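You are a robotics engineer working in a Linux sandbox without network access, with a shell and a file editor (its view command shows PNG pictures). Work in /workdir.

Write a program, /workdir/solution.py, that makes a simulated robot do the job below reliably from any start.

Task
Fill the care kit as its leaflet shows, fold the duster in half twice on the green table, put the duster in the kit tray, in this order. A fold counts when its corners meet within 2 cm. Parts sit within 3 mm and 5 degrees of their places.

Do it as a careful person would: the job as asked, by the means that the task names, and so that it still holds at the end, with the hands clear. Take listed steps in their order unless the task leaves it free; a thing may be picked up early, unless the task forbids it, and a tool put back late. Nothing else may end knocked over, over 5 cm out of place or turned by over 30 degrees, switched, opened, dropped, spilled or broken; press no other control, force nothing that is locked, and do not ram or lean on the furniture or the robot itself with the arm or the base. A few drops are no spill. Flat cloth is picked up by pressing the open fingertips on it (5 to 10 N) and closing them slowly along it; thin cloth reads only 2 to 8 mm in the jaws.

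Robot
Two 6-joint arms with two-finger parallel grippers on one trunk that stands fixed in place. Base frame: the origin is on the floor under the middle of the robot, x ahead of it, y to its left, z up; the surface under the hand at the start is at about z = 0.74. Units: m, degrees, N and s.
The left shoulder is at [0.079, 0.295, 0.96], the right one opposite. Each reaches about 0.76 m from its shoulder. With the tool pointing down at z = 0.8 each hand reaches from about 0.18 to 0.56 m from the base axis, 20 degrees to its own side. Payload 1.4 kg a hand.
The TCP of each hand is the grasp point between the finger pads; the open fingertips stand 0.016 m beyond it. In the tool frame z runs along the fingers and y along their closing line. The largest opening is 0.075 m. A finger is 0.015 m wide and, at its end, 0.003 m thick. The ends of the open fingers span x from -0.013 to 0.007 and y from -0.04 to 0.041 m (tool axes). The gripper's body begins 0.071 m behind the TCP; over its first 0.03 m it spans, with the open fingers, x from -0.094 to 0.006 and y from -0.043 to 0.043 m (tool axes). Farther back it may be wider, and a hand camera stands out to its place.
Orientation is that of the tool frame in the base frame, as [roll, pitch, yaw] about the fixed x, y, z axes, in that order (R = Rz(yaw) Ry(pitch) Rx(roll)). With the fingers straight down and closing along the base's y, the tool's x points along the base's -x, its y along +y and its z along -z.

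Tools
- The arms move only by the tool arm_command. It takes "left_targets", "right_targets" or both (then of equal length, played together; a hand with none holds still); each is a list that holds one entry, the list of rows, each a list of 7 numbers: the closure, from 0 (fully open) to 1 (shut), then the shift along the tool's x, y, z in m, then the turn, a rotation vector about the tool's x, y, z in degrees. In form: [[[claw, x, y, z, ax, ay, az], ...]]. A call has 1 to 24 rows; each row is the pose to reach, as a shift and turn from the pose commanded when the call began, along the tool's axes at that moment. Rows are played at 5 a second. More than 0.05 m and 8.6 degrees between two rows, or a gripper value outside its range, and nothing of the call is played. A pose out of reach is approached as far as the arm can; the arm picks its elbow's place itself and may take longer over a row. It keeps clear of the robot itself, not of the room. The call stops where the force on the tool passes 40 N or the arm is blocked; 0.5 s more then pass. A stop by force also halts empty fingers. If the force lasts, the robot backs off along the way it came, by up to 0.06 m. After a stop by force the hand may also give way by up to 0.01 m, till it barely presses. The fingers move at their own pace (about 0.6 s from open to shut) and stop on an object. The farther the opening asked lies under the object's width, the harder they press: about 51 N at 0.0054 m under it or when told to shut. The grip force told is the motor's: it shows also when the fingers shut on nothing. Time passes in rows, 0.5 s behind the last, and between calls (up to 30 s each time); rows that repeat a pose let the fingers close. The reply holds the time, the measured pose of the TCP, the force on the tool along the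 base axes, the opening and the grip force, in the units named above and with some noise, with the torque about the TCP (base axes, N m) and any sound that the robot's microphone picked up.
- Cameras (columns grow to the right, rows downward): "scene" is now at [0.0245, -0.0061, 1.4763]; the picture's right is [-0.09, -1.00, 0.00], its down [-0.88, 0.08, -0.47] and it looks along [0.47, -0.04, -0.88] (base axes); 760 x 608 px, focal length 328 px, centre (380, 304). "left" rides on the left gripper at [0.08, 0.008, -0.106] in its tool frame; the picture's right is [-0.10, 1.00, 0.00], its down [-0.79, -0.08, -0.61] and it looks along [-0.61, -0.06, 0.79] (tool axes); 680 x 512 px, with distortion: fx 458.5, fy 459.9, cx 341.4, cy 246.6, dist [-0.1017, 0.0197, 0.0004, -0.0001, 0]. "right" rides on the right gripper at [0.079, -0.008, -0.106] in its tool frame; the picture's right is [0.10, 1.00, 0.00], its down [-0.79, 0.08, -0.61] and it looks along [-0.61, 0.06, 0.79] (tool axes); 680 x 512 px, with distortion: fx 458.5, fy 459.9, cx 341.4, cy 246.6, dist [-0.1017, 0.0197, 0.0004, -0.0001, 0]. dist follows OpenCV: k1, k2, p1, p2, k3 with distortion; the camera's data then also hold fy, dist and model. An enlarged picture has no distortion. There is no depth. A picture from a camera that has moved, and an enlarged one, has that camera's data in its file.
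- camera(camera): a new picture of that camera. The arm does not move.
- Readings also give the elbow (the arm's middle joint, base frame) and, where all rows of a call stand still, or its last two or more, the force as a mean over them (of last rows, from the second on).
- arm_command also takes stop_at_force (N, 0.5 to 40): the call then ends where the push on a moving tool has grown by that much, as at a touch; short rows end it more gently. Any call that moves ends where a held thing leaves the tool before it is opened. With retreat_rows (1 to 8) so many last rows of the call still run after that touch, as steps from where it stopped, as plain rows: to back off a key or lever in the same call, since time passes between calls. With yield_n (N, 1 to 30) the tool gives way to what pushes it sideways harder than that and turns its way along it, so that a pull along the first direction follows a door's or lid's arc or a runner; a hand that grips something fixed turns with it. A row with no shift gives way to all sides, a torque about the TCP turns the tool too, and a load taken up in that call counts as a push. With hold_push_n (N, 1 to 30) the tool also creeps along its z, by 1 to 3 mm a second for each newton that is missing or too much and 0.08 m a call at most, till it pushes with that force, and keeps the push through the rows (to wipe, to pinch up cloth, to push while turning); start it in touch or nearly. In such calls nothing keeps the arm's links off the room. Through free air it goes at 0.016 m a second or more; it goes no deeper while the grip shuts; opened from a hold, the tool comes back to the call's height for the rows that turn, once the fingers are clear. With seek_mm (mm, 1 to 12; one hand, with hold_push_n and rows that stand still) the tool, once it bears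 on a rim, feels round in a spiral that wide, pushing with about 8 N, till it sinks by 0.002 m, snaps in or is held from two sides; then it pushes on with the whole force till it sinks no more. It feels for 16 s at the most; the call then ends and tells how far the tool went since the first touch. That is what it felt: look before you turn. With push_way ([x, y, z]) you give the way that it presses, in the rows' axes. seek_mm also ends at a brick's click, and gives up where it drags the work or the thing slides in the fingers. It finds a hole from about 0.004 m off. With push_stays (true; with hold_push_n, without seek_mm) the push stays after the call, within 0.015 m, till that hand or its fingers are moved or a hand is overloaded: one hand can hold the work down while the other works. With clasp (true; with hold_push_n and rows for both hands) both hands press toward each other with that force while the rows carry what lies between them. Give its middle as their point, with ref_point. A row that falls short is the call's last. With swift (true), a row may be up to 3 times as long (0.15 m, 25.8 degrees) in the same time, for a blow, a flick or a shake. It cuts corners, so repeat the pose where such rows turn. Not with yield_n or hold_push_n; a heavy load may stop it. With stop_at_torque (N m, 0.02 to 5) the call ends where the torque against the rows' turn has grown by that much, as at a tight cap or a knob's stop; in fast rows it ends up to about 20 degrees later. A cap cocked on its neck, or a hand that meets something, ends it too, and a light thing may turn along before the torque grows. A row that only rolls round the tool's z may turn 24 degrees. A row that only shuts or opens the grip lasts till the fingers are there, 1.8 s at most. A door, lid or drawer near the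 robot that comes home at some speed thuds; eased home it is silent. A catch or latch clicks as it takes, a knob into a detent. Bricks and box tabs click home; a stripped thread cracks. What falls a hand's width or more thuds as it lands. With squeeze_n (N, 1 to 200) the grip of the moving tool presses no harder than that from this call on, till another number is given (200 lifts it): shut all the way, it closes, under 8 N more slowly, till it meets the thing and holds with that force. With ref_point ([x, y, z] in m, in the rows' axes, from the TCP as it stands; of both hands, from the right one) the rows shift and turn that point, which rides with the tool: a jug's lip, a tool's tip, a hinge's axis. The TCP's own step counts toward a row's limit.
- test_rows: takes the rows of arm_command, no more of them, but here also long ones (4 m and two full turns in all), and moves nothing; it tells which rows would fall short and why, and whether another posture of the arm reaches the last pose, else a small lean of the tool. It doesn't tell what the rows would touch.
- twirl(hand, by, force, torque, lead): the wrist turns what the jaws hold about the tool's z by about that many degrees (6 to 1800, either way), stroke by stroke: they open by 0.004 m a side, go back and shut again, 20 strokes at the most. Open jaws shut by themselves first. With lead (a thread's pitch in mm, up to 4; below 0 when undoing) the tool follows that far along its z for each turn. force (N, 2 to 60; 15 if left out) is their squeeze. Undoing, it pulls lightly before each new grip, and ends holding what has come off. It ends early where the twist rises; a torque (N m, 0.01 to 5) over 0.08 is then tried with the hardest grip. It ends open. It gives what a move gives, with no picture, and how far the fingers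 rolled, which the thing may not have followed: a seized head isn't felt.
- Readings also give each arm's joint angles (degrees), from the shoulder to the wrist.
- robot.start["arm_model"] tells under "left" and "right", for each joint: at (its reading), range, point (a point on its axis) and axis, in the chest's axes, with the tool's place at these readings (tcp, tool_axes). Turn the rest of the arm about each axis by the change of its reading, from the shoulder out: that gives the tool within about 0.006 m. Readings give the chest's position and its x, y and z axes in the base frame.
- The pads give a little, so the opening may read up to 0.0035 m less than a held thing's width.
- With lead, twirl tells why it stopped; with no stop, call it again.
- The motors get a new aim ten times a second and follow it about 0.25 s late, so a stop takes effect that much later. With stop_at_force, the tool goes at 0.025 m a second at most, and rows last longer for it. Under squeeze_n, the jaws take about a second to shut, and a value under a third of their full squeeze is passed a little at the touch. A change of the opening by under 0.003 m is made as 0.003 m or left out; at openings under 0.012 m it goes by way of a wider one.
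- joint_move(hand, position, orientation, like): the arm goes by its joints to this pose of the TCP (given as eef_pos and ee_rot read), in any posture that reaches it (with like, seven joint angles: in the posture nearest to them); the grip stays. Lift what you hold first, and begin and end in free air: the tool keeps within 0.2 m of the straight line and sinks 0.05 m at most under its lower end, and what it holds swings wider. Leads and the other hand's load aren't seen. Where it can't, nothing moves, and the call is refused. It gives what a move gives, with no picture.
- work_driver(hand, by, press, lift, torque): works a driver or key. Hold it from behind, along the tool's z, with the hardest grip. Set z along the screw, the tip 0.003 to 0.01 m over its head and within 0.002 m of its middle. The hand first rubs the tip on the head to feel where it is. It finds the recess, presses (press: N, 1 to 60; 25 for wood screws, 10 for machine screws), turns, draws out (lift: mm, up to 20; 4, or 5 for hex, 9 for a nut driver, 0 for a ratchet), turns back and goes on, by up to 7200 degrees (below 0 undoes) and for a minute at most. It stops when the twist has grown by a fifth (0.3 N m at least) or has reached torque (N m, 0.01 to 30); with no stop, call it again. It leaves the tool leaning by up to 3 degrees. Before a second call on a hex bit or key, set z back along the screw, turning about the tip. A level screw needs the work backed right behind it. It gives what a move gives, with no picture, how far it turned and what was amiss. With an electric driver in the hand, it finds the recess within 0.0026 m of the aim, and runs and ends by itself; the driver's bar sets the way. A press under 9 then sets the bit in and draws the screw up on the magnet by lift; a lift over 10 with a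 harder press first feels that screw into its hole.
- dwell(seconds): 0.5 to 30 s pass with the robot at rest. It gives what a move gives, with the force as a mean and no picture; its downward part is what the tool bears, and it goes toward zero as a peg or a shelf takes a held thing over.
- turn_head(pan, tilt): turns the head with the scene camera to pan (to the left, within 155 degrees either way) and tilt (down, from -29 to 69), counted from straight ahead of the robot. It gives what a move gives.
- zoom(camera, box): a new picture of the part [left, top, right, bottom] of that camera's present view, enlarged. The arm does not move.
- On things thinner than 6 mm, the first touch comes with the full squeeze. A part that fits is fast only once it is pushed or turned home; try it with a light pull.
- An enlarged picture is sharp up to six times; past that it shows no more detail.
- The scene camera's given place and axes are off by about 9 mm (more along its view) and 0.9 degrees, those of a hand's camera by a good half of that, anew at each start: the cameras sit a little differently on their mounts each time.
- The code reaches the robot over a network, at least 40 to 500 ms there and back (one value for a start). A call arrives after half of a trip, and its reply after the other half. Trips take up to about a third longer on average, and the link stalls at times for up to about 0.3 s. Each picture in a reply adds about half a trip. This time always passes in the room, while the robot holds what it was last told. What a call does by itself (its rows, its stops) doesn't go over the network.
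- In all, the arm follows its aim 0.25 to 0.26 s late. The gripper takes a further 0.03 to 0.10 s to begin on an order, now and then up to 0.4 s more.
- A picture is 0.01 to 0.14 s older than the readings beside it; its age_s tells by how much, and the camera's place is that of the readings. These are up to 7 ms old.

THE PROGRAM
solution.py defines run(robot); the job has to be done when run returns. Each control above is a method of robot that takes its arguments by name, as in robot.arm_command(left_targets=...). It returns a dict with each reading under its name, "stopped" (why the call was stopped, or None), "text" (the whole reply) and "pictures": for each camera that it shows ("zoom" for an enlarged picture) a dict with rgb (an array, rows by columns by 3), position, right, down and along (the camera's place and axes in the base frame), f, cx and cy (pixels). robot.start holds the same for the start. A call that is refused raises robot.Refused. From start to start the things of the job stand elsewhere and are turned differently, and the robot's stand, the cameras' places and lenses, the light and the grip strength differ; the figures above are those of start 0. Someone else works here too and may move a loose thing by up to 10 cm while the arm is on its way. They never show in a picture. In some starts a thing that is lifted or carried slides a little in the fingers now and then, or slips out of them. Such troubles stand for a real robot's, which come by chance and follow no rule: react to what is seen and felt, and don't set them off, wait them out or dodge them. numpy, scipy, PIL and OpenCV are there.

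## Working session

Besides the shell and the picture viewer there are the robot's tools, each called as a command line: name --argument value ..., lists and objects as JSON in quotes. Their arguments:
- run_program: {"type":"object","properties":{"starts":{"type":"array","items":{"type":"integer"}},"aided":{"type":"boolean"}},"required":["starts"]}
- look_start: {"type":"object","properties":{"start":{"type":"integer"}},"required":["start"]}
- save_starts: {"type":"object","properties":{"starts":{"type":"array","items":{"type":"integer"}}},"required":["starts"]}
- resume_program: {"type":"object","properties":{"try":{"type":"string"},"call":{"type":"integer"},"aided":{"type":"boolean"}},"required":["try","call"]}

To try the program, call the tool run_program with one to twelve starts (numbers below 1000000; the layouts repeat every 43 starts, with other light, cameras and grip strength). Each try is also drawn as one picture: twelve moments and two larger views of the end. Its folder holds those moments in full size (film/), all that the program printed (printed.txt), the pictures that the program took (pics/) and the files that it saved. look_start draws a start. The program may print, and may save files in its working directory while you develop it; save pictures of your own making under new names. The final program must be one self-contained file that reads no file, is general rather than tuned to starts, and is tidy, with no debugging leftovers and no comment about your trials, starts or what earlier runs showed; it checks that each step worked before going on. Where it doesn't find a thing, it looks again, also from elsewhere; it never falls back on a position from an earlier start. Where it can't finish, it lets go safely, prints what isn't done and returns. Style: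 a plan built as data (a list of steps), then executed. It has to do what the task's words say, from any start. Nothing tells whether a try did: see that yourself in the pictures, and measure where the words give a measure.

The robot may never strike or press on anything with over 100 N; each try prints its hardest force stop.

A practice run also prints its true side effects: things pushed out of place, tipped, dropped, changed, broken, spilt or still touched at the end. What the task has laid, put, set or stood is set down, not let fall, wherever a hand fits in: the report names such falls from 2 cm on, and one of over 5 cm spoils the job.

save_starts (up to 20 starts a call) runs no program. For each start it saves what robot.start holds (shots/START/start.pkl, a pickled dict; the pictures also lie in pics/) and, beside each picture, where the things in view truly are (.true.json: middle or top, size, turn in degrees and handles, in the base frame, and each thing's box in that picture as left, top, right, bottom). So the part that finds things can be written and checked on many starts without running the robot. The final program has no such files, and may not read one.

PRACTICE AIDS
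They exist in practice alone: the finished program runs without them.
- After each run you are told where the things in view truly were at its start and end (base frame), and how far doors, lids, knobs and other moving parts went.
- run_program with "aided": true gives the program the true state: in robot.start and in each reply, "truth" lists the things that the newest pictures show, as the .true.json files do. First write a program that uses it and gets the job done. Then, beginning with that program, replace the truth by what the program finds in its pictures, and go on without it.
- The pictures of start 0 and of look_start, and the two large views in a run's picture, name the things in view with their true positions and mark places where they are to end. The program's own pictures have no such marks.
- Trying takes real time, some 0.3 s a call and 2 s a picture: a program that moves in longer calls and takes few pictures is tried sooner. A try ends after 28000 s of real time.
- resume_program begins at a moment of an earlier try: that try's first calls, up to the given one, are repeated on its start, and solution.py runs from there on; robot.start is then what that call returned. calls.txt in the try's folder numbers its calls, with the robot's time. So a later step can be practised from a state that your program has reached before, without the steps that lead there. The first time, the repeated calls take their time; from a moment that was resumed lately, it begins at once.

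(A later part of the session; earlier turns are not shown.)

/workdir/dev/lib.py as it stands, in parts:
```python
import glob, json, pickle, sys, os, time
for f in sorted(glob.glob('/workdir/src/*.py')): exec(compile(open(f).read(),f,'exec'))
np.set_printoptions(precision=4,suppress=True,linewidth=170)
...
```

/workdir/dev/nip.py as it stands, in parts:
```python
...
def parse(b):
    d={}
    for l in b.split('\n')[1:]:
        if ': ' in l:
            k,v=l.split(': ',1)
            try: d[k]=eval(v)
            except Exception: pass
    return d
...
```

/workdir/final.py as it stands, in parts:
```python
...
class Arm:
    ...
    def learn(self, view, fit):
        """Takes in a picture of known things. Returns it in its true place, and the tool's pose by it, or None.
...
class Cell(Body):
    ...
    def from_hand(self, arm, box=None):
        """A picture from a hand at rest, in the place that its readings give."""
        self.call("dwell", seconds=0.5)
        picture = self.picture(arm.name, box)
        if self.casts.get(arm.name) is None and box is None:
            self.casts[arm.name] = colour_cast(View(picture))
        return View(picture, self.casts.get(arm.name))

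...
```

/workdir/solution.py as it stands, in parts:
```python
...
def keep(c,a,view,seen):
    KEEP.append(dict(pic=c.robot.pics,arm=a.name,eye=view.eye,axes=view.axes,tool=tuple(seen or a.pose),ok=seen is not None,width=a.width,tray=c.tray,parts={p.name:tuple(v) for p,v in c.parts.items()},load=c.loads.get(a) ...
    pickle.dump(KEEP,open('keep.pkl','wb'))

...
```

```bash
cd /workdir && sed -n 1000,1405p final.py
```

```text
            self.seated.add(wanted)
            self.parts[wanted] = standing(hole_floor(self.tray, wanted))
            return
        self.survey_duster()
        for count, (view, free) in enumerate(self.views_of_table()):
            for part in PARTS:
                if part not in self.parts:
                    self.search(view, part, free)
            if wanted not in self.parts and count:
                self.search(view, wanted, free, fallen=True)
            if wanted in self.parts:
                return
        raise Trouble(f"the {wanted.name} was not found on the table")

    def landmarks(self, eye):
        points, tangents = table_edges(self.table)
        open_side = (points[:, 0] < self.table[0]) | (points[:, 1] > self.table[1] + 0.2)
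        edges = [self.rim, (points[open_side], tangents[open_side])]
        return joined(edges if self.tray is None else edges + [tray_edges(self.tray)])

    def sight(self, arm, edges=None, carried=None):
        """A picture from a hand in its true place, and the tool's pose by the known edges in it, or None."""
        def fit(view, prior):
            free = self.unhidden(view, arm.free_of_hand(view))
            if carried is not None:
                free = masked(view, free, carried, 6)
            return fit_edges(view, prior, edges or self.landmarks(view.eye), free)

        seen = arm.learn(self.from_hand(arm), fit)
        return seen

    def find_fingertips(self, arm):
        middle = self.rim[0].mean(0)
        for height, back in ((0.88, 0.08), (0.91, 0.1), (0.86, 0.04)):
            self.travel(arm, leaning(arm, np.zeros(3), at_height(middle - back * unit(flat(middle - arm.base)), height)))
            view = self.from_hand(arm, (150, 66, 530, 352))
            pixels = fingertip_pixels(view, view.project(arm.reading.outward(TIP_CORNERS)))
            if pixels is not None:
                return arm.learn_tips(view, pixels)
        raise Trouble(f"the {arm.name} fingertips could not be made out")

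    def calibrate(self, arm):
        self.survey_duster()
        self.grip([arm], WIDEST)
        self.find_fingertips(arm)
        middle, seen = flat(self.rim[0].mean(0)), 0
        for ahead, outward, height, turn, lean in SIGHTS:
            pose = leaning(arm, np.zeros(3), middle + (ahead, outward * arm.side, height), turn * arm.side, lean)
            if pose is not None:
                self.travel(arm, pose)
                seen += self.sight(arm)[1] is not None
        self.park(arm)
        arm.calibrated = seen >= 4


# ---------------------------------------------------------------- filling the kit

PAD = np.array([-0.004, 0.0, 0.002])
SQUEEZE, PLAY_AT_PART = 40, 0.007

Grasp = namedtuple("Grasp", "turn lean tips")


def fingers(opening):
    return np.vstack([finger_points(opening, side) for side in (-1, 1)])


def clearance(cell, points, but=None):
    """How far points keep from the robot's stand, the leaflet, the tray's walls and the parts."""
    x, y, z = points.T
    gaps = [np.maximum(x - STAND_FRONT, z - STAND_TOP),
            np.maximum(cell.table[0] + 0.08 + (z - TABLE_Z) / 4 - x, y - cell.leaflet - 0.005),
            gap_to_box(level_pose(cell.tray).inward(points), (*-TRAY_SIZE / 2, 0.0), (BLOCK_FRONT + WALL, TRAY_SIZE[1] / 2, WALL_TOP))]
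    for part, pose in cell.parts.items():
        if part is not but:
            tops = [low for _, low, _ in part.drums[1:]] + [part.drums[-1][2]]
            gaps += [gap_to_drum(pose.inward(points), radius, top) for (radius, _, _), top in zip(part.drums, tops)]
    return min(gap.min() for gap in gaps)


def grasp_pose(arm, where, part, grasp):
    """The tool's pose for a part. One that lies on its side is taken near its top."""
    spot = where.at if stands(where) else where.outward([part.drums[0][0], 0.0, min(0.038, part.drums[0][2] - 0.005)])
    pose = placing(PAD, spot, attitude(arm.heading_to(spot) + grasp.turn, grasp.lean))
    return pose.shifted(UP * (spot[2] + grasp.tips - pose.outward(fingers(0.0))[:, 2].min()))


def room_for(arm, pose):
    """What a pose leaves of the arm's reach and of the hand's height over the table."""
    return min(arm.leeway(pose) - 0.006, pose.outward(HAND)[:, 2].min() - TABLE_Z)


def best_grasp(cell, arm, where, part, opening, grasps):
    """The grasp that leaves the most room for the hand and its arm, or None. Of equal ones, the plainest that has not missed."""
    def worth(grasp):
        pose = grasp_pose(arm, where, part, grasp)
        room = min(room_for(arm, pose), 0.012)
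        if room > 0:
            room = min(room, clearance(cell, pose.outward(shape), part))
        missed = sum(other is part and abs(miss.lean - grasp.lean) < 5 and abs(miss.turn - grasp.turn) < 25 for other, miss in cell.misses)
        return room - 0.00002 * (abs(grasp.lean - 10) + abs(grasp.turn)) - 0.0003 * (grasp.tips != part.tips[0]) - 0.002 * missed

    shape = np.vstack([HAND, fingers(opening)])
    grasp = max(grasps, key=worth)
    return grasp if worth(grasp) > -0.003 else None


def upright_grasps(part, least_lean):
    return [Grasp(turn, lean, tips) for turn in range(-70, 71, 10) for lean in range(least_lean, 60, 3) for tips in part.tips]


def fallen_grasps(arm, where, part, leans, ends):
    along = bearing(where.axes[:, 2]) - arm.heading_to(where.at)
    return [Grasp((along + end + 180) % 360 - 180, lean, max(0.002, part.drums[0][0] - 0.009)) for lean in leans for end in ends]


def opening_for(part, play):
    return min(WIDEST, 2 * (part.drums[0][0] + play))


def clear_rise(cell, start, end, shape, least=0.015, margin=0.01):
    """By how much a straight way has to be raised for a shape that rides with the tool to pass everything."""
    shares = np.linspace(0, 1, 2 + int(norm(end.at - start.at) / 0.015))
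    points = np.vstack([start.toward(end, share).outward(shape) for share in shares])
    return next((rise for rise in np.arange(least, 0.14, 0.005) if clearance(cell, points + UP * rise) > margin), 0.14)


def go(cell, arm, poses, step=0.03, **options):
    if not cell.move({arm: poses}, step, **options):
        raise Trouble(f"the {arm.name} hand was stopped: {cell.stopped}")


def confirm_part(cell, arm, part):
    """Measures with a hand's camera where a part is. Returns whether it was seen."""
    view, known = cell.sight(arm)[0], cell.parts[part]
    free = cell.unhidden(view, arm.free_of_hand(view), part)
    pose = find_part(view, part, spots_round(known.at, 0.012, 0.012, 0.001), free, [known.axes])
    cell.parts[part] = pose or known
    return pose is not None


def holds(arm, part):
    return -0.006 < arm.width - 2 * part.drums[0][0] < 0.003


def pick_up(cell, arm, part, grasp):
    """Takes a part from where it is. Returns the load: the part and its pose in the tool frame."""
    if grasp is None:
        raise Trouble(f"the {arm.name} hand has no room at the {part.name}")
    pose = grasp_pose(arm, cell.parts[part], part, grasp)
    cell.grip([arm], WIDEST)
    cell.travel(arm, arm.drawn_in(pose.shifted(-pose.axes[:, 2] * 0.12).raised_to(TRAVEL_Z)))
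    confirm_part(cell, arm, part)
    pose = grasp_pose(arm, cell.parts[part], part, grasp)
    back = pose.shifted(flat(-pose.axes[:, 2]) * 0.035)
    rise = UP * clear_rise(cell, back, pose, np.vstack([HAND, fingers(WIDEST)]), 0.03)
    go(cell, arm, [arm.drawn_in(back.raised_to(arm.pose.at[2])), arm.drawn_in(back.shifted(rise))])
    if not confirm_part(cell, arm, part):
        raise Trouble(f"the {part.name} is no longer where it was")
    pose, arm.opening = grasp_pose(arm, cell.parts[part], part, grasp), opening_for(part, PLAY_AT_PART)
    go(cell, arm, [arm.drawn_in(pose.shifted(rise))] * 2, 0.02)
    go(cell, arm, [pose.shifted(UP * 0.008)], 0.012)
    cell.settle({arm: pose}, 0.0015, 2)
    if norm(arm.pose.at - pose.at) < 0.008:
        cell.grip([arm], 0.0, squeeze_n=SQUEEZE)
    if not holds(arm, part):
        cell.misses.append((part, grasp))
        raise Trouble(f"the {part.name} is not in the {arm.name} hand")
    at, axes = cell.parts.pop(part)
    held = arm.pose.own(Pose(at, about_z(bearing(np.cross(pose.axes[:, 1], UP))) if axes[2, 2] > 0.7 else axes))
    cell.loads[arm] = SimpleNamespace(part=part, held=held._replace(at=held.at * (1, 0, 1)))
    return cell.loads[arm]


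def holding(arm, load, foot, turn=0, rest=UPRIGHT):
    """The tool's pose that has a held part at rest with its foot at a place."""
    return placing(load.held.at, foot, about_z(arm.heading_to(foot) + turn) @ rest @ load.held.axes.T)


def carry(cell, arm, load, end, margin=0.01):
    """Brings a held part over a pose, low, and round other things rather than over them."""
    def rise_by(via):
        return max(clear_rise(cell, a, b, shape, margin=margin) for a, b in ((start, via), (via, end)))

    shape = np.vstack([HAND, fingers(arm.width), part_points(load.part, load.held)])
    start = arm.pose.shifted(UP * min(0.0, BLOCK_TOP - arm.pose.outward(load.held.at)[2]))
    via, across = start.toward(end, 0.5), unit(np.cross(UP, end.at - start.at))
    if rise_by(via) > 0.032:
        via = min((arm.drawn_in(start.toward(end, share).shifted(across * aside))
                   for aside in (0.0, 0.05, -0.05, 0.1, -0.1) for share in (0.5, 0.2, 0.0)), key=rise_by)
    rise = UP * rise_by(via)
    go(cell, arm, [start.shifted(UP * 0.015).raised_to(arm.pose.at[2]), arm.drawn_in(start.shifted(rise))], 0.012)
    go(cell, arm, [arm.drawn_in(pose.shifted(rise)) for pose in (start.toward(via, 0.5), via, via.toward(end, 0.5), end)], 0.025)


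def fit_hold(view, tool, held, part, free):
    """A part's pose in the tool frame by a picture. It may have slid, or swung between the pads."""
    def moved(x):
        return held.shifted(held.axes @ x[:3]).turned_about(PAD, turned(held.axes @ np.r_[x[3:], 0.0]))

    def model(x):
        return outline(part, tool.carrying(moved(x)), view.eye)

    def best_with(swing):
        points, tangents = model(np.array([0.0, 0.0, 0.0, 0.0, swing]))
        pixels = view.project(points + (shifts @ (tool.axes @ moved(np.array([0.0, 0.0, 0.0, 0.0, swing])).axes).T)[:, None])
        worth = edge_worth(view, view.smooth, pixels, view.normals(points, tangents)[1], 3.0, free).mean(1) - np.abs(shifts) @ (10, 0, 4)
        return worth.max() - abs(swing) / 2, np.r_[shifts[worth.argmax()], 0.0, swing]

    shifts = box_points((-0.006, -0.001, -0.02), (0.006, 0.001, 0.006), 0.00101)
    x = max(map(best_with, np.radians([0, -10, 10, -20, 20])), key=lambda option: option[0])[1]
    x, share = fit_model(view, model, x * (1, 0, 1, 1, 1), [0.002, 0.001, 0.002, 0.006, 0.01 + abs(x[4]) / 5], (6, 4, 3), free)
    return moved(x) if share > 0.55 else held


def measure_hold(cell, arm, load, edges=None, shown=None):
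    """Looks how a part lies in the hand. Returns how far its foot is from where the readings put it, or None."""
    view, seen = cell.sight(arm, edges, part_points(load.part, arm.pose.carrying(load.held)))
    if not holds(arm, load.part):
        raise Trouble(f"the {load.part.name} has slipped out of the {arm.name} hand")
    load.held = fit_hold(view, seen or arm.pose, load.held, shown or load.part, arm.free_of_hand(view))
    return seen and seen.outward(load.held.at) - arm.pose.outward(load.held.at)


def bring_foot(cell, arm, load, foot, step=0.01, righted=False, **options):
    """Brings a held part's foot to a place. If asked, and if the arm can, rights a part that leans."""
    pose = placing(load.held.at, foot, arm.pose.axes)
    lean = np.cross(pose.axes @ load.held.axes[:, 2], UP)
    upright = pose.turned_about(foot, turned(lean))
    if righted and 0.06 < norm(lean) < 0.6 and arm.reaches(upright, 0.004):
        pose = upright
    if not cell.move({arm: [pose]}, step, **options) and not holds(arm, load.part):
        raise Trouble(f"the {load.part.name} has slipped out of the {arm.name} hand")


def let_go_of(cell, arm, load, play):
    cell.parts[load.part] = arm.pose.carrying(load.held)
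    cell.loads.pop(arm)
    cell.grip([arm], opening_for(load.part, play), squeeze_n=200)
    start = arm.pose
    rise = UP * clear_rise(cell, start, start, np.vstack([HAND, fingers(WIDEST)]), 0.04)
    go(cell, arm, [start.shifted(UP * 0.025), arm.drawn_in(start.shifted(rise))], 0.012)


def set_on_duster(cell, arm, load):
    """Stands a held part on the duster, where both hands reach it. If the hold forbids that, lays it so that it can be raised."""
    rim = cell.rim[0]
    spots = sorted(spots_round(at_height(rim.mean(0), DUSTER_Z), 0.13, 0.13, 0.01), key=lambda at: norm(at[:2] - (0.38, 0.0)))
    spots = [at for at in spots if cv2.pointPolygonTest(rim[:, :2].astype(np.float32), tuple(at[:2]), True) > 0.05
             and clearance(cell, at[None]) > 0.07]
    rests = [(0, UPRIGHT, 0.0)] + [(turn, ON_ITS_SIDE, load.part.drums[0][0]) for turn in (90, -90)]
    choices = ((at + UP * height, turn, rest) for turn, rest, height in rests for at in spots)
    choice = next((choice for choice in choices if room_for(arm, holding(arm, load, *choice)) > 0.008), None)
    if choice is None:
        raise Trouble(f"there is no free spot on the duster for the {load.part.name}")
    end = holding(arm, load, *choice)
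    if not stands(arm.pose.carrying(load.held)):
        halfway = Pose(arm.pose.at + UP * 0.025, attitude(bearing(np.cross(arm.pose.axes[:, 1], UP)), 5))
        go(cell, arm, [arm.pose.shifted(UP * 0.025), arm.drawn_in(halfway)], 0.012)
    carry(cell, arm, load, end)
    measure_hold(cell, arm, load)
    bring_foot(cell, arm, load, choice[0] + UP * 0.007, righted=True)
    bring_foot(cell, arm, load, choice[0] - UP * 0.002, 0.003, stop_at_force=6)
    let_go_of(cell, arm, load, 0.008)
    cell.parts[load.part] = Pose(at_height(cell.parts[load.part].at, choice[0][2]), choice[2])


def raise_fallen(cell, part):
    """Takes a part that lies on its side, if possible with the hand leaning so far back that it can stand it up."""
    where = cell.parts[part]
    for leans, ends in (([-40], [0]), (range(0, 46, 5), [0, 180])):
        for arm in cell.arms:
            grasp = best_grasp(cell, arm, where, part, opening_for(part, PLAY_AT_PART), fallen_grasps(arm, where, part, leans, ends))
            if grasp is not None:
                return set_on_duster(cell, arm, pick_up(cell, arm, part, grasp))
    raise Trouble(f"no hand has room at the fallen {part.name}")


def hand_over(cell, part):
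    """The left hand brings a part to where the right one reaches it."""
    arm = cell.left
    grasp = best_grasp(cell, arm, cell.parts[part], part, opening_for(part, PLAY_AT_PART), upright_grasps(part, -9))
    set_on_duster(cell, arm, pick_up(cell, arm, part, grasp))
    cell.park(arm)


def sink(cell, arm, load, rim):
    """Lowers a held part into the hole with this rim. Returns whether it went in.

    The camera tells least how far ahead the part is. So further tries aim a little beyond and before, and the last ones feel round.
    """
    def foot():
        return arm.pose.outward(load.held.at) + slack

    def look(shown=None):
        found = measure_hold(cell, arm, load, tray_edges(cell.tray), shown)
        if found is None and slack is None:
            raise Trouble("the kit tray is no longer where it was")
        return slack if found is None else found

    slack = None
    slack = look()
    carry(cell, arm, load, placing(load.held.at, rim - slack, arm.pose.axes), 0.006)
    bring_foot(cell, arm, load, rim - slack + UP * 0.009, righted=True, stop_at_force=15)
    for beyond, feel in ((0.0, False), (0.0, False), (0.0015, False), (-0.0015, False), (0.0, True), (0.0, True)):
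        aim = rim + np.cross(arm.pose.axes[:, 1], UP) * beyond
        for above in (0.004, 0.003):
            slack = look()
            bring_foot(cell, arm, load, aim - slack + UP * above)
        for above in (0.0025, 0.002, 0.0015):
            if norm(flat(foot() - aim)) > 0.0007:
                bring_foot(cell, arm, load, aim - slack + UP * above)
        bring_foot(cell, arm, load, aim - slack - UP * HOLE_DEPTH, 0.003, stop_at_force=7)
        if feel and (rim - foot())[2] < HOLE_DEPTH / 2:
            cell.grip([arm], 0.0, 3, hold_push_n=4, seek_mm=6, push_way=(arm.reading.axes.T @ -UP).tolist())
            slack = look(sunk(load.part))
        if (rim - foot())[2] > HOLE_DEPTH / 2:
            return True
        bring_foot(cell, arm, load, aim - slack + UP * 0.007, righted=True)
    return False


def insert(cell, part):
    """The right hand takes a part and sets it into its hole."""
    arm, where, hole = cell.right, cell.parts[part], standing(hole_floor(cell.tray, part))
    least = next((lean for lean in range(0, 45, 3)
                  if arm.reaches(grasp_pose(arm, where, part, Grasp(0, lean, part.tips[0])), 0.015)), 45)
    at_hole = best_grasp(cell, arm, hole, part, opening_for(part, 0.003), upright_grasps(part, least))
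    if at_hole is None:
        raise Trouble(f"the right hand has no room at the hole for the {part.name}")
    alike = [at_hole._replace(turn=turn) for turn in range(-70, 71, 10)]
    load = pick_up(cell, arm, part, best_grasp(cell, arm, where, part, opening_for(part, PLAY_AT_PART), alike))
    rim = hole.at + UP * HOLE_DEPTH
    carry(cell, arm, load, holding(arm, load, rim, at_hole.turn).shifted(level_pose(cell.tray).axes[:, 0] * -0.06))
    if not sink(cell, arm, load, rim):
        raise Trouble(f"the {part.name} did not go into its hole")
    let_go_of(cell, arm, load, 0.003)


def seat(cell, part):
    """Moves a part on from where it was last seen: to its feet if it has fallen, else into its hole."""
    if not stands(cell.parts[part]):
        return raise_fallen(cell, part)
    if not cell.right.reaches(grasp_pose(cell.right, cell.parts[part], part, Grasp(0, 20, part.tips[0])), 0.015):
        hand_over(cell, part)
    insert(cell, part)


def is_seated(cell, part):
    cell.survey_kit(part)
    return part in cell.seated


def kit_is_full(cell):
    view = cell.survey_tray()
    return all(cell.sits_in_hole(view, part) for part in PARTS)


# ---------------------------------------------------------------- handling cloth

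TIP = np.array([0.005, 0.0, 0.016])
AHEAD, LEFT = np.eye(3)[:2]

# A pinch: the opening and the push that it begins with, and the opening at which the push is eased. At an edge also:
# how far outside it one finger stands, how much higher the other, down to which opening that step is kept,
# and by what share of the closing the hand moves in.
Pinch = namedtuple("Pinch", "opening force ease_at outside rise level_to advance", defaults=[0.0, 0.0, 0.0, 0.03, 0.0])


def toward(degrees):
    return about_z(degrees)[:, 0]


def hand_at(tip, heading, lean, tilt=0.0):
    """The pose with the fingertips at a place. Tilt swings the tips to the left of the heading."""
    return placing(TIP, tip, turned(toward(heading) * np.radians(tilt)) @ attitude(heading, lean))


def roomiest(cell, arm, poses):
    """Of poses in order of preference, the first that leaves room for the hand and its arm, else the best."""
    best = -np.inf, None
    for pose in poses:
        room = min(room_for(arm, pose), clearance(cell, pose.outward(HAND)))
        best = max(best, (room, pose), key=lambda option: option[0])
        if room > 0.006:
            break
    if best[0] < -0.012:
        raise Trouble(f"the duster lies where the {arm.name} hand has no room")
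    return best[1]


def level_hand(cell, arm, tip, heading, lean, turns=0):
    """A pose with a level closing line, as near to this heading and lean as there is room for."""
    options = sorted((more + 1.3 * abs(turn), more, turn) for more in range(0, 39 - lean, 3) for turn in range(-turns, turns + 1, 5))
    return roomiest(cell, arm, (hand_at(tip, heading + turn, lean + more) for _, more, turn in options))


def facing(cell, middle, across, half, lean, tilt):
    """Both hands facing each other, their tips swung ahead by as near to the tilt as each has room for."""
    swings = sorted(range(-45, 46, 3), key=lambda swing: abs(swing - tilt))
    return {arm: roomiest(cell, arm, (hand_at(middle + across * half * arm.side, bearing(-across * arm.side), lean, swing * arm.side)
                                      for swing in swings)) for arm in cell.arms}


def follow(cell, way, step):
    if not cell.move({arm: [poses[arm] for poses in way] for arm in way[0]}, step, limp=True):
```

```bash
cd /workdir; grep -n "seen = arm.learn" -A4 src/g_cell.py; ls shots | wc -l; ls shots | tr '\n' ' '
```

```text
159:        seen = arm.learn(self.from_hand(arm), fit)
160-        keep(self, arm, *seen) #D
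161-        return seen
162-
163-    def find_fingertips(self, arm):
46
0 1 10 11 12 13 14 15 16 17 18 19 2 20 21 22 23 24 25 26 27 28 29 3 30 31 32 33 34 35 36 37 38 39 4 40 41 42 43 44 45 5 6 7 8 9 
```

```bash
cd /workdir && python3 - <<'E'
p='src/g_cell.py'
s=open(p).read()
s=s.replace("""        seen = arm.learn(self.from_hand(arm), fit)
        keep(self, arm, *seen) #D
        return seen
""","""        seen = arm.learn(self.from_hand(arm), fit); keep(self, arm, *seen); return seen #D
        return arm.learn(self.from_hand(arm), fit)
""")
open(p,'w').write(s)
E
cat > dev/tidy.py <<'E'
import sys,re,ast,glob
s=''.join(open(f).read() for f in sorted(glob.glob('/workdir/src/*.py')))
lines=[l for l in s.split('\n') if not l.endswith('#D')]
s=re.sub(r'\n{3,}','\n\n','\n'.join(lines))
tree=ast.parse(s); lines=s.split('\n')
after={n.end_lineno for n in tree.body if isinstance(n,(ast.FunctionDef,ast.ClassDef))}
out=[]
for i,l in enumerate(lines,1):
    out.append(l)
    if i in after: out+=['','']
s='\n'.join(out)
s=re.sub(r'\n+(?=def |class |# -----)', '\n\n\n', s)
s=re.sub(r'\n{4,}','\n\n\n',s)
s=re.sub(r'(# -----[^\n]*)\n+', r'\1\n\n', s)
open('/workdir/final.py','w').write(s.rstrip('\n')+'\n')
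E
cat > build.sh <<'E'
#!/bin/sh
# the final program: the sources without their development lines
cd /workdir; python3 dev/tidy.py; python3 -m py_compile final.py; python3 -m pyflakes final.py 2>/dev/null; wc final.py
E
./build.sh; grep -n "^TIN" -B4 -A14 final.py; grep -n "^Edges" -B4 -A3 final.py; grep -n "print" final.py; cp final.py solution.py
```

```text
 1829 10915 89751 final.py
436-
437-# drums: radius, bottom and top of the cylinders that make a part; rings: radius and height of the lines round it;
438-# hole: its y in the tray and its radius; tips: heights for the fingertips; redness: log red to green of its top.
439-Part = namedtuple("Part", "name drums rings hole tips redness")
440:TIN = Part("polish tin", ((0.0272, 0.0, 0.0205), (0.028, 0.0205, 0.03)), ((0.0274, 0.003), (0.0274, 0.0212)),
441-           (0.0812, 0.0292), (0.014,), (-9, 9))
442-BOTTLE = Part("oil bottle", ((0.0167, 0.0, 0.05), (0.011, 0.0636, 0.078)), ((0.017, 0.0016), (0.0172, 0.0144), (0.017, 0.0443)),
443-              (0.0217, 0.0188), (0.032, 0.024), (-9, 0.25))
444-BRUSH = Part("buffing brush", ((0.0198, 0.0, 0.02), (0.0182, 0.0216, 0.0384)), ((0.0196, 0.0011), (0.0173, 0.0225)),
445-             (-0.0299, 0.0217), (0.012,), (-9, 0.3))
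446-DARK_STICK = Part("dark filler stick", ((0.0093, 0.0, 0.0502),), ((0.009, 0.0003), (0.0093, 0.016), (0.0091, 0.0281)),
447-                  (-0.0696, 0.0112), (0.028, 0.037), (0.28, 9))
448-LIGHT_STICK = Part("light filler stick", ((0.0095, 0.0, 0.0502),), ((0.0095, 0.0007), (0.0097, 0.0162), (0.0098, 0.0283)),
449-                   (-0.0994, 0.0112), (0.028, 0.037), (-0.15, 0.28))
450-PARTS = TIN, BOTTLE, BRUSH, DARK_STICK, LIGHT_STICK
451-UPRIGHT, ON_ITS_SIDE = np.eye(3), turned([0.0, np.pi / 2, 0.0])
452-
453-
454-def standing(at):
216-    contours = cv2.findContours(mask.astype(np.uint8), cv2.RETR_EXTERNAL, cv2.CHAIN_APPROX_NONE)[0]
217-    return max(contours, key=cv2.contourArea)[:, 0].astype(float) if contours else np.zeros((0, 2))
218-
219-
220:Edges = namedtuple("Edges", "index pixels normals")
221-
222-
223-def find_edges(view, points, tangents, reach, image=None, free=None):
1816:            print(f"Trouble on the way to {step.aim}: {trouble}.")
1824:        print(f"Done: {steps.pop(0).aim}.")
1826:        print(f"Not done: {step.aim}.")
```

run_program --starts '[171,134,142,145,160,132]'

```text
start 171: the program ran to its end; ended at 946 s after 687 calls; force stops 0; side effects: none; picture: runs/125_start171/film.png
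truly, at the start (base frame, m): polish tin middle [0.5, 0.431, 0.755], turned -86.0 degrees; oil bottle middle [0.38, 0.442, 0.779], turned -64.0 degrees; buffing brush middle [0.495, 0.345, 0.759], turned 79.0 degrees; filler stick middle [0.392, 0.381, 0.765], turned 72.0 degrees; filler stick middle [0.755, 0.374, 0.765], turned 83.0 degrees; duster middle [0.528, 0.115, 0.74], its own corners [[0.358, 0.279, 0.741], [0.366, -0.044, 0.741], [0.689, -0.042, 0.741], [0.681, 0.281, 0.741]], 100% lying open; green table top [0.635, 0.08, 0.74], turned -90.0 degrees; kit tray top [0.489, -0.186, 0.745], turned -90.0 degrees; kit tray middle [0.53, -0.186, 0.753], turned -90.0 degrees
truly, at the end (base frame, m): polish tin middle [0.646, -0.104, 0.76], turned -164.0 degrees; oil bottle middle [0.645, -0.165, 0.784], turned -127.0 degrees; buffing brush middle [0.643, -0.217, 0.764], turned 41.0 degrees; filler stick middle [0.643, -0.257, 0.77], turned -65.0 degrees; filler stick middle [0.646, -0.286, 0.77], turned 55.0 degrees; duster middle [0.468, -0.174, 0.754], its own corners [[0.564, -0.213, 0.747], [0.439, -0.03, 0.741], [0.448, -0.032, 0.747], [0.564, -0.199, 0.746]], 34% lying open; green table top [0.635, 0.08, 0.74], turned -90.0 degrees; kit tray top [0.489, -0.186, 0.745], turned -90.0 degrees
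Done: find the green table.
Done: calibrate the left arm.
Done: calibrate the right arm.
Trouble on the way to seat the polish tin: the left hand was stopped: stopped in row 7 (left hand): the held thing left the tool; the commanded pose is now the measured one.
Done: seat the polish tin.
Done: seat the oil bottle.
Done: seat the buffing brush.
Done: seat the dark filler stick.
Done: seat the light filler stick.
Done: fold the duster in half.
Done: turn the duster for its second fold.
Done: fold the duster in half again.
Not done: put the duster in the kit tray.
Not done: end with the hands clear and every part in its hole.

start 134: the program ran to its end; ended at 598 s after 473 calls; force stops 0; side effects: none; picture: runs/125_start134/film.png
truly, at the start (base frame, m): polish tin middle [0.406, 0.334, 0.755], turned 29.0 degrees; oil bottle middle [0.355, 0.238, 0.779], turned -70.0 degrees; buffing brush middle [0.59, 0.336, 0.759], turned -144.0 degrees; filler stick middle [0.502, 0.237, 0.765], turned 102.0 degrees; filler stick middle [0.717, 0.093, 0.765], turned -97.0 degrees; duster middle [0.474, 0.029, 0.74], its own corners [[0.291, 0.18, 0.741], [0.324, -0.142, 0.741], [0.646, -0.116, 0.741], [0.613, 0.206, 0.741]], 100% lying open; green table top [0.585, -0.02, 0.74], turned -90.0 degrees; kit tray top [0.439, -0.286, 0.745], turned -90.0 degrees; kit tray middle [0.48, -0.286, 0.753], turned -90.0 degrees
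truly, at the end (base frame, m): polish tin middle [0.592, -0.205, 0.76], turned -52.0 degrees; oil bottle middle [0.594, -0.265, 0.784], turned -110.0 degrees; buffing brush middle [0.592, -0.315, 0.764], turned 64.0 degrees; filler stick middle [0.593, -0.357, 0.77], turned -41.0 degrees; filler stick middle [0.717, 0.093, 0.765], turned -97.0 degrees; duster middle [0.474, 0.029, 0.74], its own corners [[0.291, 0.18, 0.741], [0.324, -0.142, 0.741], [0.646, -0.116, 0.741], [0.613, 0.206, 0.741]], 100% lying open; green table top [0.585, -0.02, 0.74], turned -90.0 degrees; kit tray top [0.439, -0.286, 0.745], turned -90.0 degrees
Done: find the green table.
Done: calibrate the left arm.
Done: calibrate the right arm.
Done: seat the polish tin.
Done: seat the oil bottle.
Done: seat the buffing brush.
Done: seat the dark filler stick.
Trouble on the way to seat the light filler stick: the light filler stick is no longer where it was.
Trouble on the way to seat the light filler stick: the light filler stick is no longer where it was.
Trouble on the way to seat the light filler stick: the light filler stick is no longer where it was.
Trouble on the way to seat the light filler stick: the light filler stick is no longer where it was.
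Trouble on the way to seat the light filler stick: the light filler stick is no longer where it was.
Trouble on the way to seat the light filler stick: the light filler stick is no longer where it was.
Trouble on the way to seat the light filler stick: the light filler stick is no longer where it was.
Not done: seat the light filler stick.
Not done: fold the duster in half.
Not done: turn the duster for its second fold.
Not done: fold the duster in half again.
Not done: put the duster in the kit tray.
Not done: end with the hands clear and every part in its hole.

start 142: the program ran to its end; ended at 626 s after 382 calls; force stops 0; side effects: none; picture: runs/125_start142/film.png
truly, at the start (base frame, m): polish tin middle [0.687, 0.237, 0.755], turned 100.0 degrees; oil bottle middle [0.324, 0.461, 0.779], turned -175.0 degrees; buffing brush middle [0.734, 0.371, 0.759], turned 39.0 degrees; filler stick middle [0.371, 0.393, 0.765], turned -31.0 degrees; filler stick middle [0.468, 0.434, 0.765], turned 166.0 degrees; duster middle [0.467, 0.133, 0.74], its own corners [[0.299, 0.299, 0.741], [0.303, -0.024, 0.741], [0.626, -0.026, 0.741], [0.622, 0.297, 0.741]], 100% lying open; green table top [0.585, 0.08, 0.74], turned -90.0 degrees; kit tray top [0.439, -0.186, 0.745], turned -90.0 degrees; kit tray middle [0.48, -0.186, 0.753], turned -90.0 degrees
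truly, at the end (base frame, m): polish tin middle [0.592, -0.104, 0.76], turned 80.0 degrees; oil bottle middle [0.596, -0.164, 0.784], turned 103.0 degrees; buffing brush middle [0.386, 0.043, 0.76], turned 152.0 degrees; filler stick middle [0.371, 0.393, 0.765], turned -31.0 degrees; filler stick middle [0.468, 0.434, 0.765], turned 166.0 degrees; duster middle [0.459, 0.126, 0.74], its own corners [[0.295, 0.293, 0.741], [0.296, -0.031, 0.741], [0.618, -0.031, 0.741], [0.612, 0.286, 0.741]], 100% lying open; green table top [0.585, 0.08, 0.74], turned -90.0 degrees; kit tray top [0.439, -0.186, 0.745], turned -90.0 degrees
Done: find the green table.
Done: calibrate the left arm.
Done: calibrate the right arm.
Done: seat the polish tin.
Done: seat the oil bottle.
Trouble on the way to seat the buffing brush: the buffing brush is no longer where it was.
Trouble on the way to seat the buffing brush: the buffing brush is no longer where it was.
Not done: seat the buffing brush.
Not done: seat the dark filler stick.
Not done: seat the light filler stick.
Not done: fold the duster in half.
Not done: turn the duster for its second fold.
Not done: fold the duster in half again.
Not done: put the duster in the kit tray.
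Not done: end with the hands clear and every part in its hole.

start 145: the program ran to its end; ended at 801 s after 494 calls; force stops 0; side effects: none; picture: runs/125_start145/film.png
truly, at the start (base frame, m): polish tin middle [0.394, 0.354, 0.755], turned -149.0 degrees; oil bottle middle [0.559, 0.301, 0.779], turned -73.0 degrees; buffing brush middle [0.585, 0.22, 0.759], turned 54.0 degrees; filler stick middle [0.23, 0.373, 0.765], turned -14.0 degrees; filler stick middle [0.336, 0.285, 0.765], turned -47.0 degrees; duster middle [0.4, 0.08, 0.74], its own corners [[0.229, 0.242, 0.741], [0.24, -0.081, 0.741], [0.563, -0.076, 0.741], [0.552, 0.247, 0.741]], 100% lying open; green table top [0.485, 0.03, 0.74], turned -90.0 degrees; kit tray top [0.339, -0.236, 0.745], turned -90.0 degrees; kit tray middle [0.38, -0.236, 0.753], turned -90.0 degrees; care kit leaflet middle [0.679, -0.117, 0.873], turned -88.0 degrees
truly, at the end (base frame, m): polish tin middle [0.494, -0.154, 0.76], turned 136.0 degrees; oil bottle middle [0.494, -0.214, 0.784], turned -122.0 degrees; buffing brush middle [0.493, -0.267, 0.764], turned -81.0 degrees; filler stick middle [0.496, -0.306, 0.77], turned -52.0 degrees; filler stick middle [0.493, -0.337, 0.77], turned 154.0 degrees; duster middle [0.329, -0.231, 0.749], its own corners [[0.404, -0.153, 0.756], [0.402, -0.155, 0.746], [0.405, -0.167, 0.746], [0.407, -0.155, 0.75]], 26% lying open; green table top [0.485, 0.03, 0.74], turned -90.0 degrees; kit tray top [0.339, -0.236, 0.745], turned -90.0 degrees
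Done: find the green table.
Done: calibrate the left arm.
Done: calibrate the right arm.
Done: seat the polish tin.
Done: seat the oil bottle.
Done: seat the buffing brush.
Done: seat the dark filler stick.
Done: seat the light filler stick.
Done: fold the duster in half.
Done: turn the duster for its second fold.
Done: fold the duster in half again.
Done: put the duster in the kit tray.
Done: end with the hands clear and every part in its hole.

start 160: the program ran to its end; ended at 865 s after 482 calls; force stops 0; side effects: none; picture: runs/125_start160/film.png
truly, at the start (base frame, m): polish tin middle [0.35, 0.232, 0.755], turned -59.0 degrees; oil bottle middle [0.384, 0.315, 0.779], turned 124.0 degrees; buffing brush middle [0.717, 0.148, 0.759], turned -103.0 degrees; filler stick middle [0.429, 0.2, 0.765], turned -105.0 degrees; filler stick middle [0.493, 0.174, 0.765], turned -91.0 degrees; duster middle [0.47, -0.03, 0.74], its own corners [[0.306, 0.14, 0.741], [0.303, -0.184, 0.741], [0.626, -0.192, 0.741], [0.629, 0.13, 0.741]], 100% lying open; green table top [0.585, -0.07, 0.74], turned -90.0 degrees; kit tray top [0.439, -0.336, 0.745], turned -90.0 degrees; kit tray middle [0.48, -0.336, 0.753], turned -90.0 degrees
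truly, at the end (base frame, m): polish tin middle [0.596, -0.254, 0.76], turned -126.0 degrees; oil bottle middle [0.595, -0.314, 0.784], turned -5.0 degrees; buffing brush middle [0.593, -0.366, 0.764], turned -123.0 degrees; filler stick middle [0.594, -0.405, 0.77], turned 125.0 degrees; filler stick middle [0.594, -0.435, 0.77], turned 126.0 degrees; duster middle [0.422, -0.338, 0.749], its own corners [[0.491, -0.262, 0.755], [0.488, -0.251, 0.746], [0.49, -0.254, 0.747], [0.489, -0.257, 0.752]], 26% lying open; green table top [0.585, -0.07, 0.74], turned -90.0 degrees; kit tray top [0.439, -0.336, 0.745], turned -90.0 degrees
Done: find the green table.
Done: calibrate the left arm.
Done: calibrate the right arm.
Done: seat the polish tin.
Done: seat the oil bottle.
Done: seat the buffing brush.
Done: seat the dark filler stick.
Done: seat the light filler stick.
Done: fold the duster in half.
Done: turn the duster for its second fold.
Done: fold the duster in half again.
Done: put the duster in the kit tray.
Done: end with the hands clear and every part in its hole.

start 132: the program ran to its end; ended at 704 s after 515 calls; force stops 0; side effects: none; picture: runs/125_start132/film.png
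truly, at the start (base frame, m): polish tin middle [0.363, 0.351, 0.755], turned -98.0 degrees; oil bottle middle [0.323, 0.249, 0.779], turned -37.0 degrees; buffing brush middle [0.419, 0.24, 0.759], turned -152.0 degrees; filler stick middle [0.545, 0.255, 0.765], turned -129.0 degrees; filler stick middle [0.47, 0.305, 0.765], turned -72.0 degrees; duster middle [0.499, 0.02, 0.74], its own corners [[0.316, 0.17, 0.741], [0.35, -0.152, 0.741], [0.672, -0.124, 0.744], [0.638, 0.197, 0.741]], 100% lying open; green table top [0.585, -0.02, 0.74], turned -90.0 degrees; kit tray top [0.439, -0.286, 0.745], turned -90.0 degrees; kit tray middle [0.48, -0.286, 0.753], turned -90.0 degrees
truly, at the end (base frame, m): polish tin middle [0.595, -0.204, 0.76], turned -175.0 degrees; oil bottle middle [0.594, -0.264, 0.784], turned -147.0 degrees; buffing brush middle [0.594, -0.316, 0.764], turned -169.0 degrees; filler stick middle [0.595, -0.356, 0.77], turned 87.0 degrees; filler stick middle [0.595, -0.385, 0.77], turned 135.0 degrees; duster middle [0.433, -0.277, 0.75], its own corners [[0.521, -0.225, 0.751], [0.516, -0.208, 0.746], [0.519, -0.207, 0.747], [0.517, -0.211, 0.749]], 26% lying open; green table top [0.585, -0.02, 0.74], turned -90.0 degrees; kit tray top [0.439, -0.286, 0.745], turned -90.0 degrees
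Done: find the green table.
Done: calibrate the left arm.
Done: calibrate the right arm.
Trouble on the way to seat the polish tin: the left hand was stopped: stopped in row 5 (left hand): the held thing left the tool; the commanded pose is now the measured one.
Done: seat the polish tin.
Done: seat the oil bottle.
Done: seat the buffing brush.
Done: seat the dark filler stick.
Done: seat the light filler stick.
Done: fold the duster in half.
Done: turn the duster for its second fold.
Done: fold the duster in half again.
Done: put the duster in the kit tray.
Done: end with the hands clear and every part in its hole.
```

```bash
cd /workdir; ls runs/125_start134/pics | grep png | tail -70 | tr '\n' ' '; echo; sed -n 330,380p runs/125_start134/calls.txt | cut -c1-160; echo; ls runs/125_start142/pics | grep png | tail -70 | tr '\n' ' '; cat dev/mont.py
```

```text
332_zoom.png 333_scene.png 334_zoom.png 335_zoom.png 339_left.png 342_left.png 351_left.png 360_right.png 364_right.png 372_right.png 377_right.png 380_right.png 389_right.png 392_right.png 403_zoom.png 404_zoom.png 406_zoom.png 407_zoom.png 408_scene.png 409_zoom.png 410_zoom.png 414_left.png 417_left.png 421_zoom.png 422_zoom.png 423_scene.png 424_zoom.png 425_zoom.png 429_left.png 432_left.png 436_zoom.png 437_zoom.png 438_scene.png 439_zoom.png 440_zoom.png 444_left.png 447_left.png 451_zoom.png 452_zoom.png 453_scene.png 454_zoom.png 455_zoom.png 459_left.png 462_left.png 466_zoom.png 467_zoom.png 468_scene.png 469_zoom.png 470_zoom.png 474_left.png 477_left.png 481_zoom.png 482_zoom.png 483_scene.png 484_zoom.png 485_zoom.png 489_left.png 492_left.png 496_zoom.png 497_zoom.png 498_scene.png 499_zoom.png 500_zoom.png 504_left.png 507_left.png 511_zoom.png 512_zoom.png 513_scene.png 514_zoom.png 515_zoom.png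 
330 424.8 s arm_command
331 425.9 s dwell
332 426.1 s camera
333 427.6 s arm_command
334 429.1 s arm_command
335 430.1 s arm_command
336 431.2 s dwell
337 431.4 s camera
338 432.6 s arm_command
339 433.7 s dwell
340 433.9 s camera
341 435.1 s arm_command
342 435.9 s arm_command
343 436.8 s arm_command
344 437.7 s arm_command
345 439.2 s arm_command
346 440.3 s arm_command
347 441.4 s dwell
348 441.6 s camera
349 442.8 s arm_command
350 443.9 s dwell
351 444.1 s camera
352 445.5 s arm_command
353 446.3 s arm_command
354 447.2 s arm_command
355 448.0 s arm_command
356 449.8 s arm_command
357 451.2 s arm_command
358 452.9 s arm_command
359 453.9 s arm_command
360 455.5 s arm_command
361 458.6 s arm_command
362 458.7 s zoom
363 459.4 s zoom
364 459.9 s zoom
365 460.6 s zoom
366 461.0 s camera
367 461.3 s zoom
368 461.5 s zoom
369 464.4 s arm_command
370 468.3 s arm_command
371 469.5 s dwell
372 469.6 s camera
373 471.7 s arm_command
374 472.8 s dwell
375 473.0 s camera
376 474.2 s arm_command
377 475.5 s arm_command
378 479.4 s arm_command
379 479.5 s zoom
380 480.2 s zoom

209_zoom.png 210_zoom.png 212_zoom.png 213_zoom.png 214_scene.png 215_zoom.png 216_zoom.png 220_left.png 223_left.png 233_left.png 243_right.png 247_right.png 251_zoom.png 252_zoom.png 253_scene.png 254_zoom.png 255_zoom.png 256_zoom.png 261_left.png 264_left.png 274_left.png 282_zoom.png 283_zoom.png 284_scene.png 285_zoom.png 286_zoom.png 287_zoom.png 291_left.png 295_left.png 304_left.png 313_zoom.png 314_zoom.png 315_scene.png 316_zoom.png 317_zoom.png 318_zoom.png 322_left.png 326_left.png 335_left.png 344_zoom.png 345_zoom.png 346_scene.png 347_zoom.png 348_zoom.png 349_zoom.png 353_left.png 356_left.png 366_left.png 374_zoom.png 375_zoom.png 376_scene.png 377_zoom.png 378_zoom.png 379_zoom.png 383_left.png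 386_left.png 396_left.png 404_zoom.png 405_zoom.png 406_scene.png 407_zoom.png 408_zoom.png 409_zoom.png 413_right.png 416_right.png 420_zoom.png 421_zoom.png 422_scene.png 423_zoom.png 424_zoom.png import sys,cv2,numpy as np,glob,os
def montage(files,cols,out,w=500,flip=True):
    ims=[]
    for f in files:
        im=cv2.imread(f) if isinstance(f,str) else f
        if isinstance(f,str) and flip and ('left' in f or 'right' in f): im=im[::-1,::-1].copy()
        h=int(w*0.78); s=min(w/im.shape[1],h/im.shape[0])
        im=cv2.resize(im,None,fx=s,fy=s,interpolation=cv2.INTER_AREA)
        c=np.zeros((h,w,3),np.uint8); c[:im.shape[0],:im.shape[1]]=im[:h,:w]
        if isinstance(f,str): cv2.putText(c,os.path.basename(f)[:-4],(3,14),0,0.5,(0,0,255),1)
        ims.append(c)
    while len(ims)%cols: ims.append(ims[0]*0)
    cv2.imwrite(out,np.vstack([np.hstack(ims[i:i+cols]) for i in range(0,len(ims),cols)]))
if __name__=='__main__':
    montage(sys.argv[3:],int(sys.argv[1]),'/workdir/pics/m.png',int(sys.argv[2]))
```

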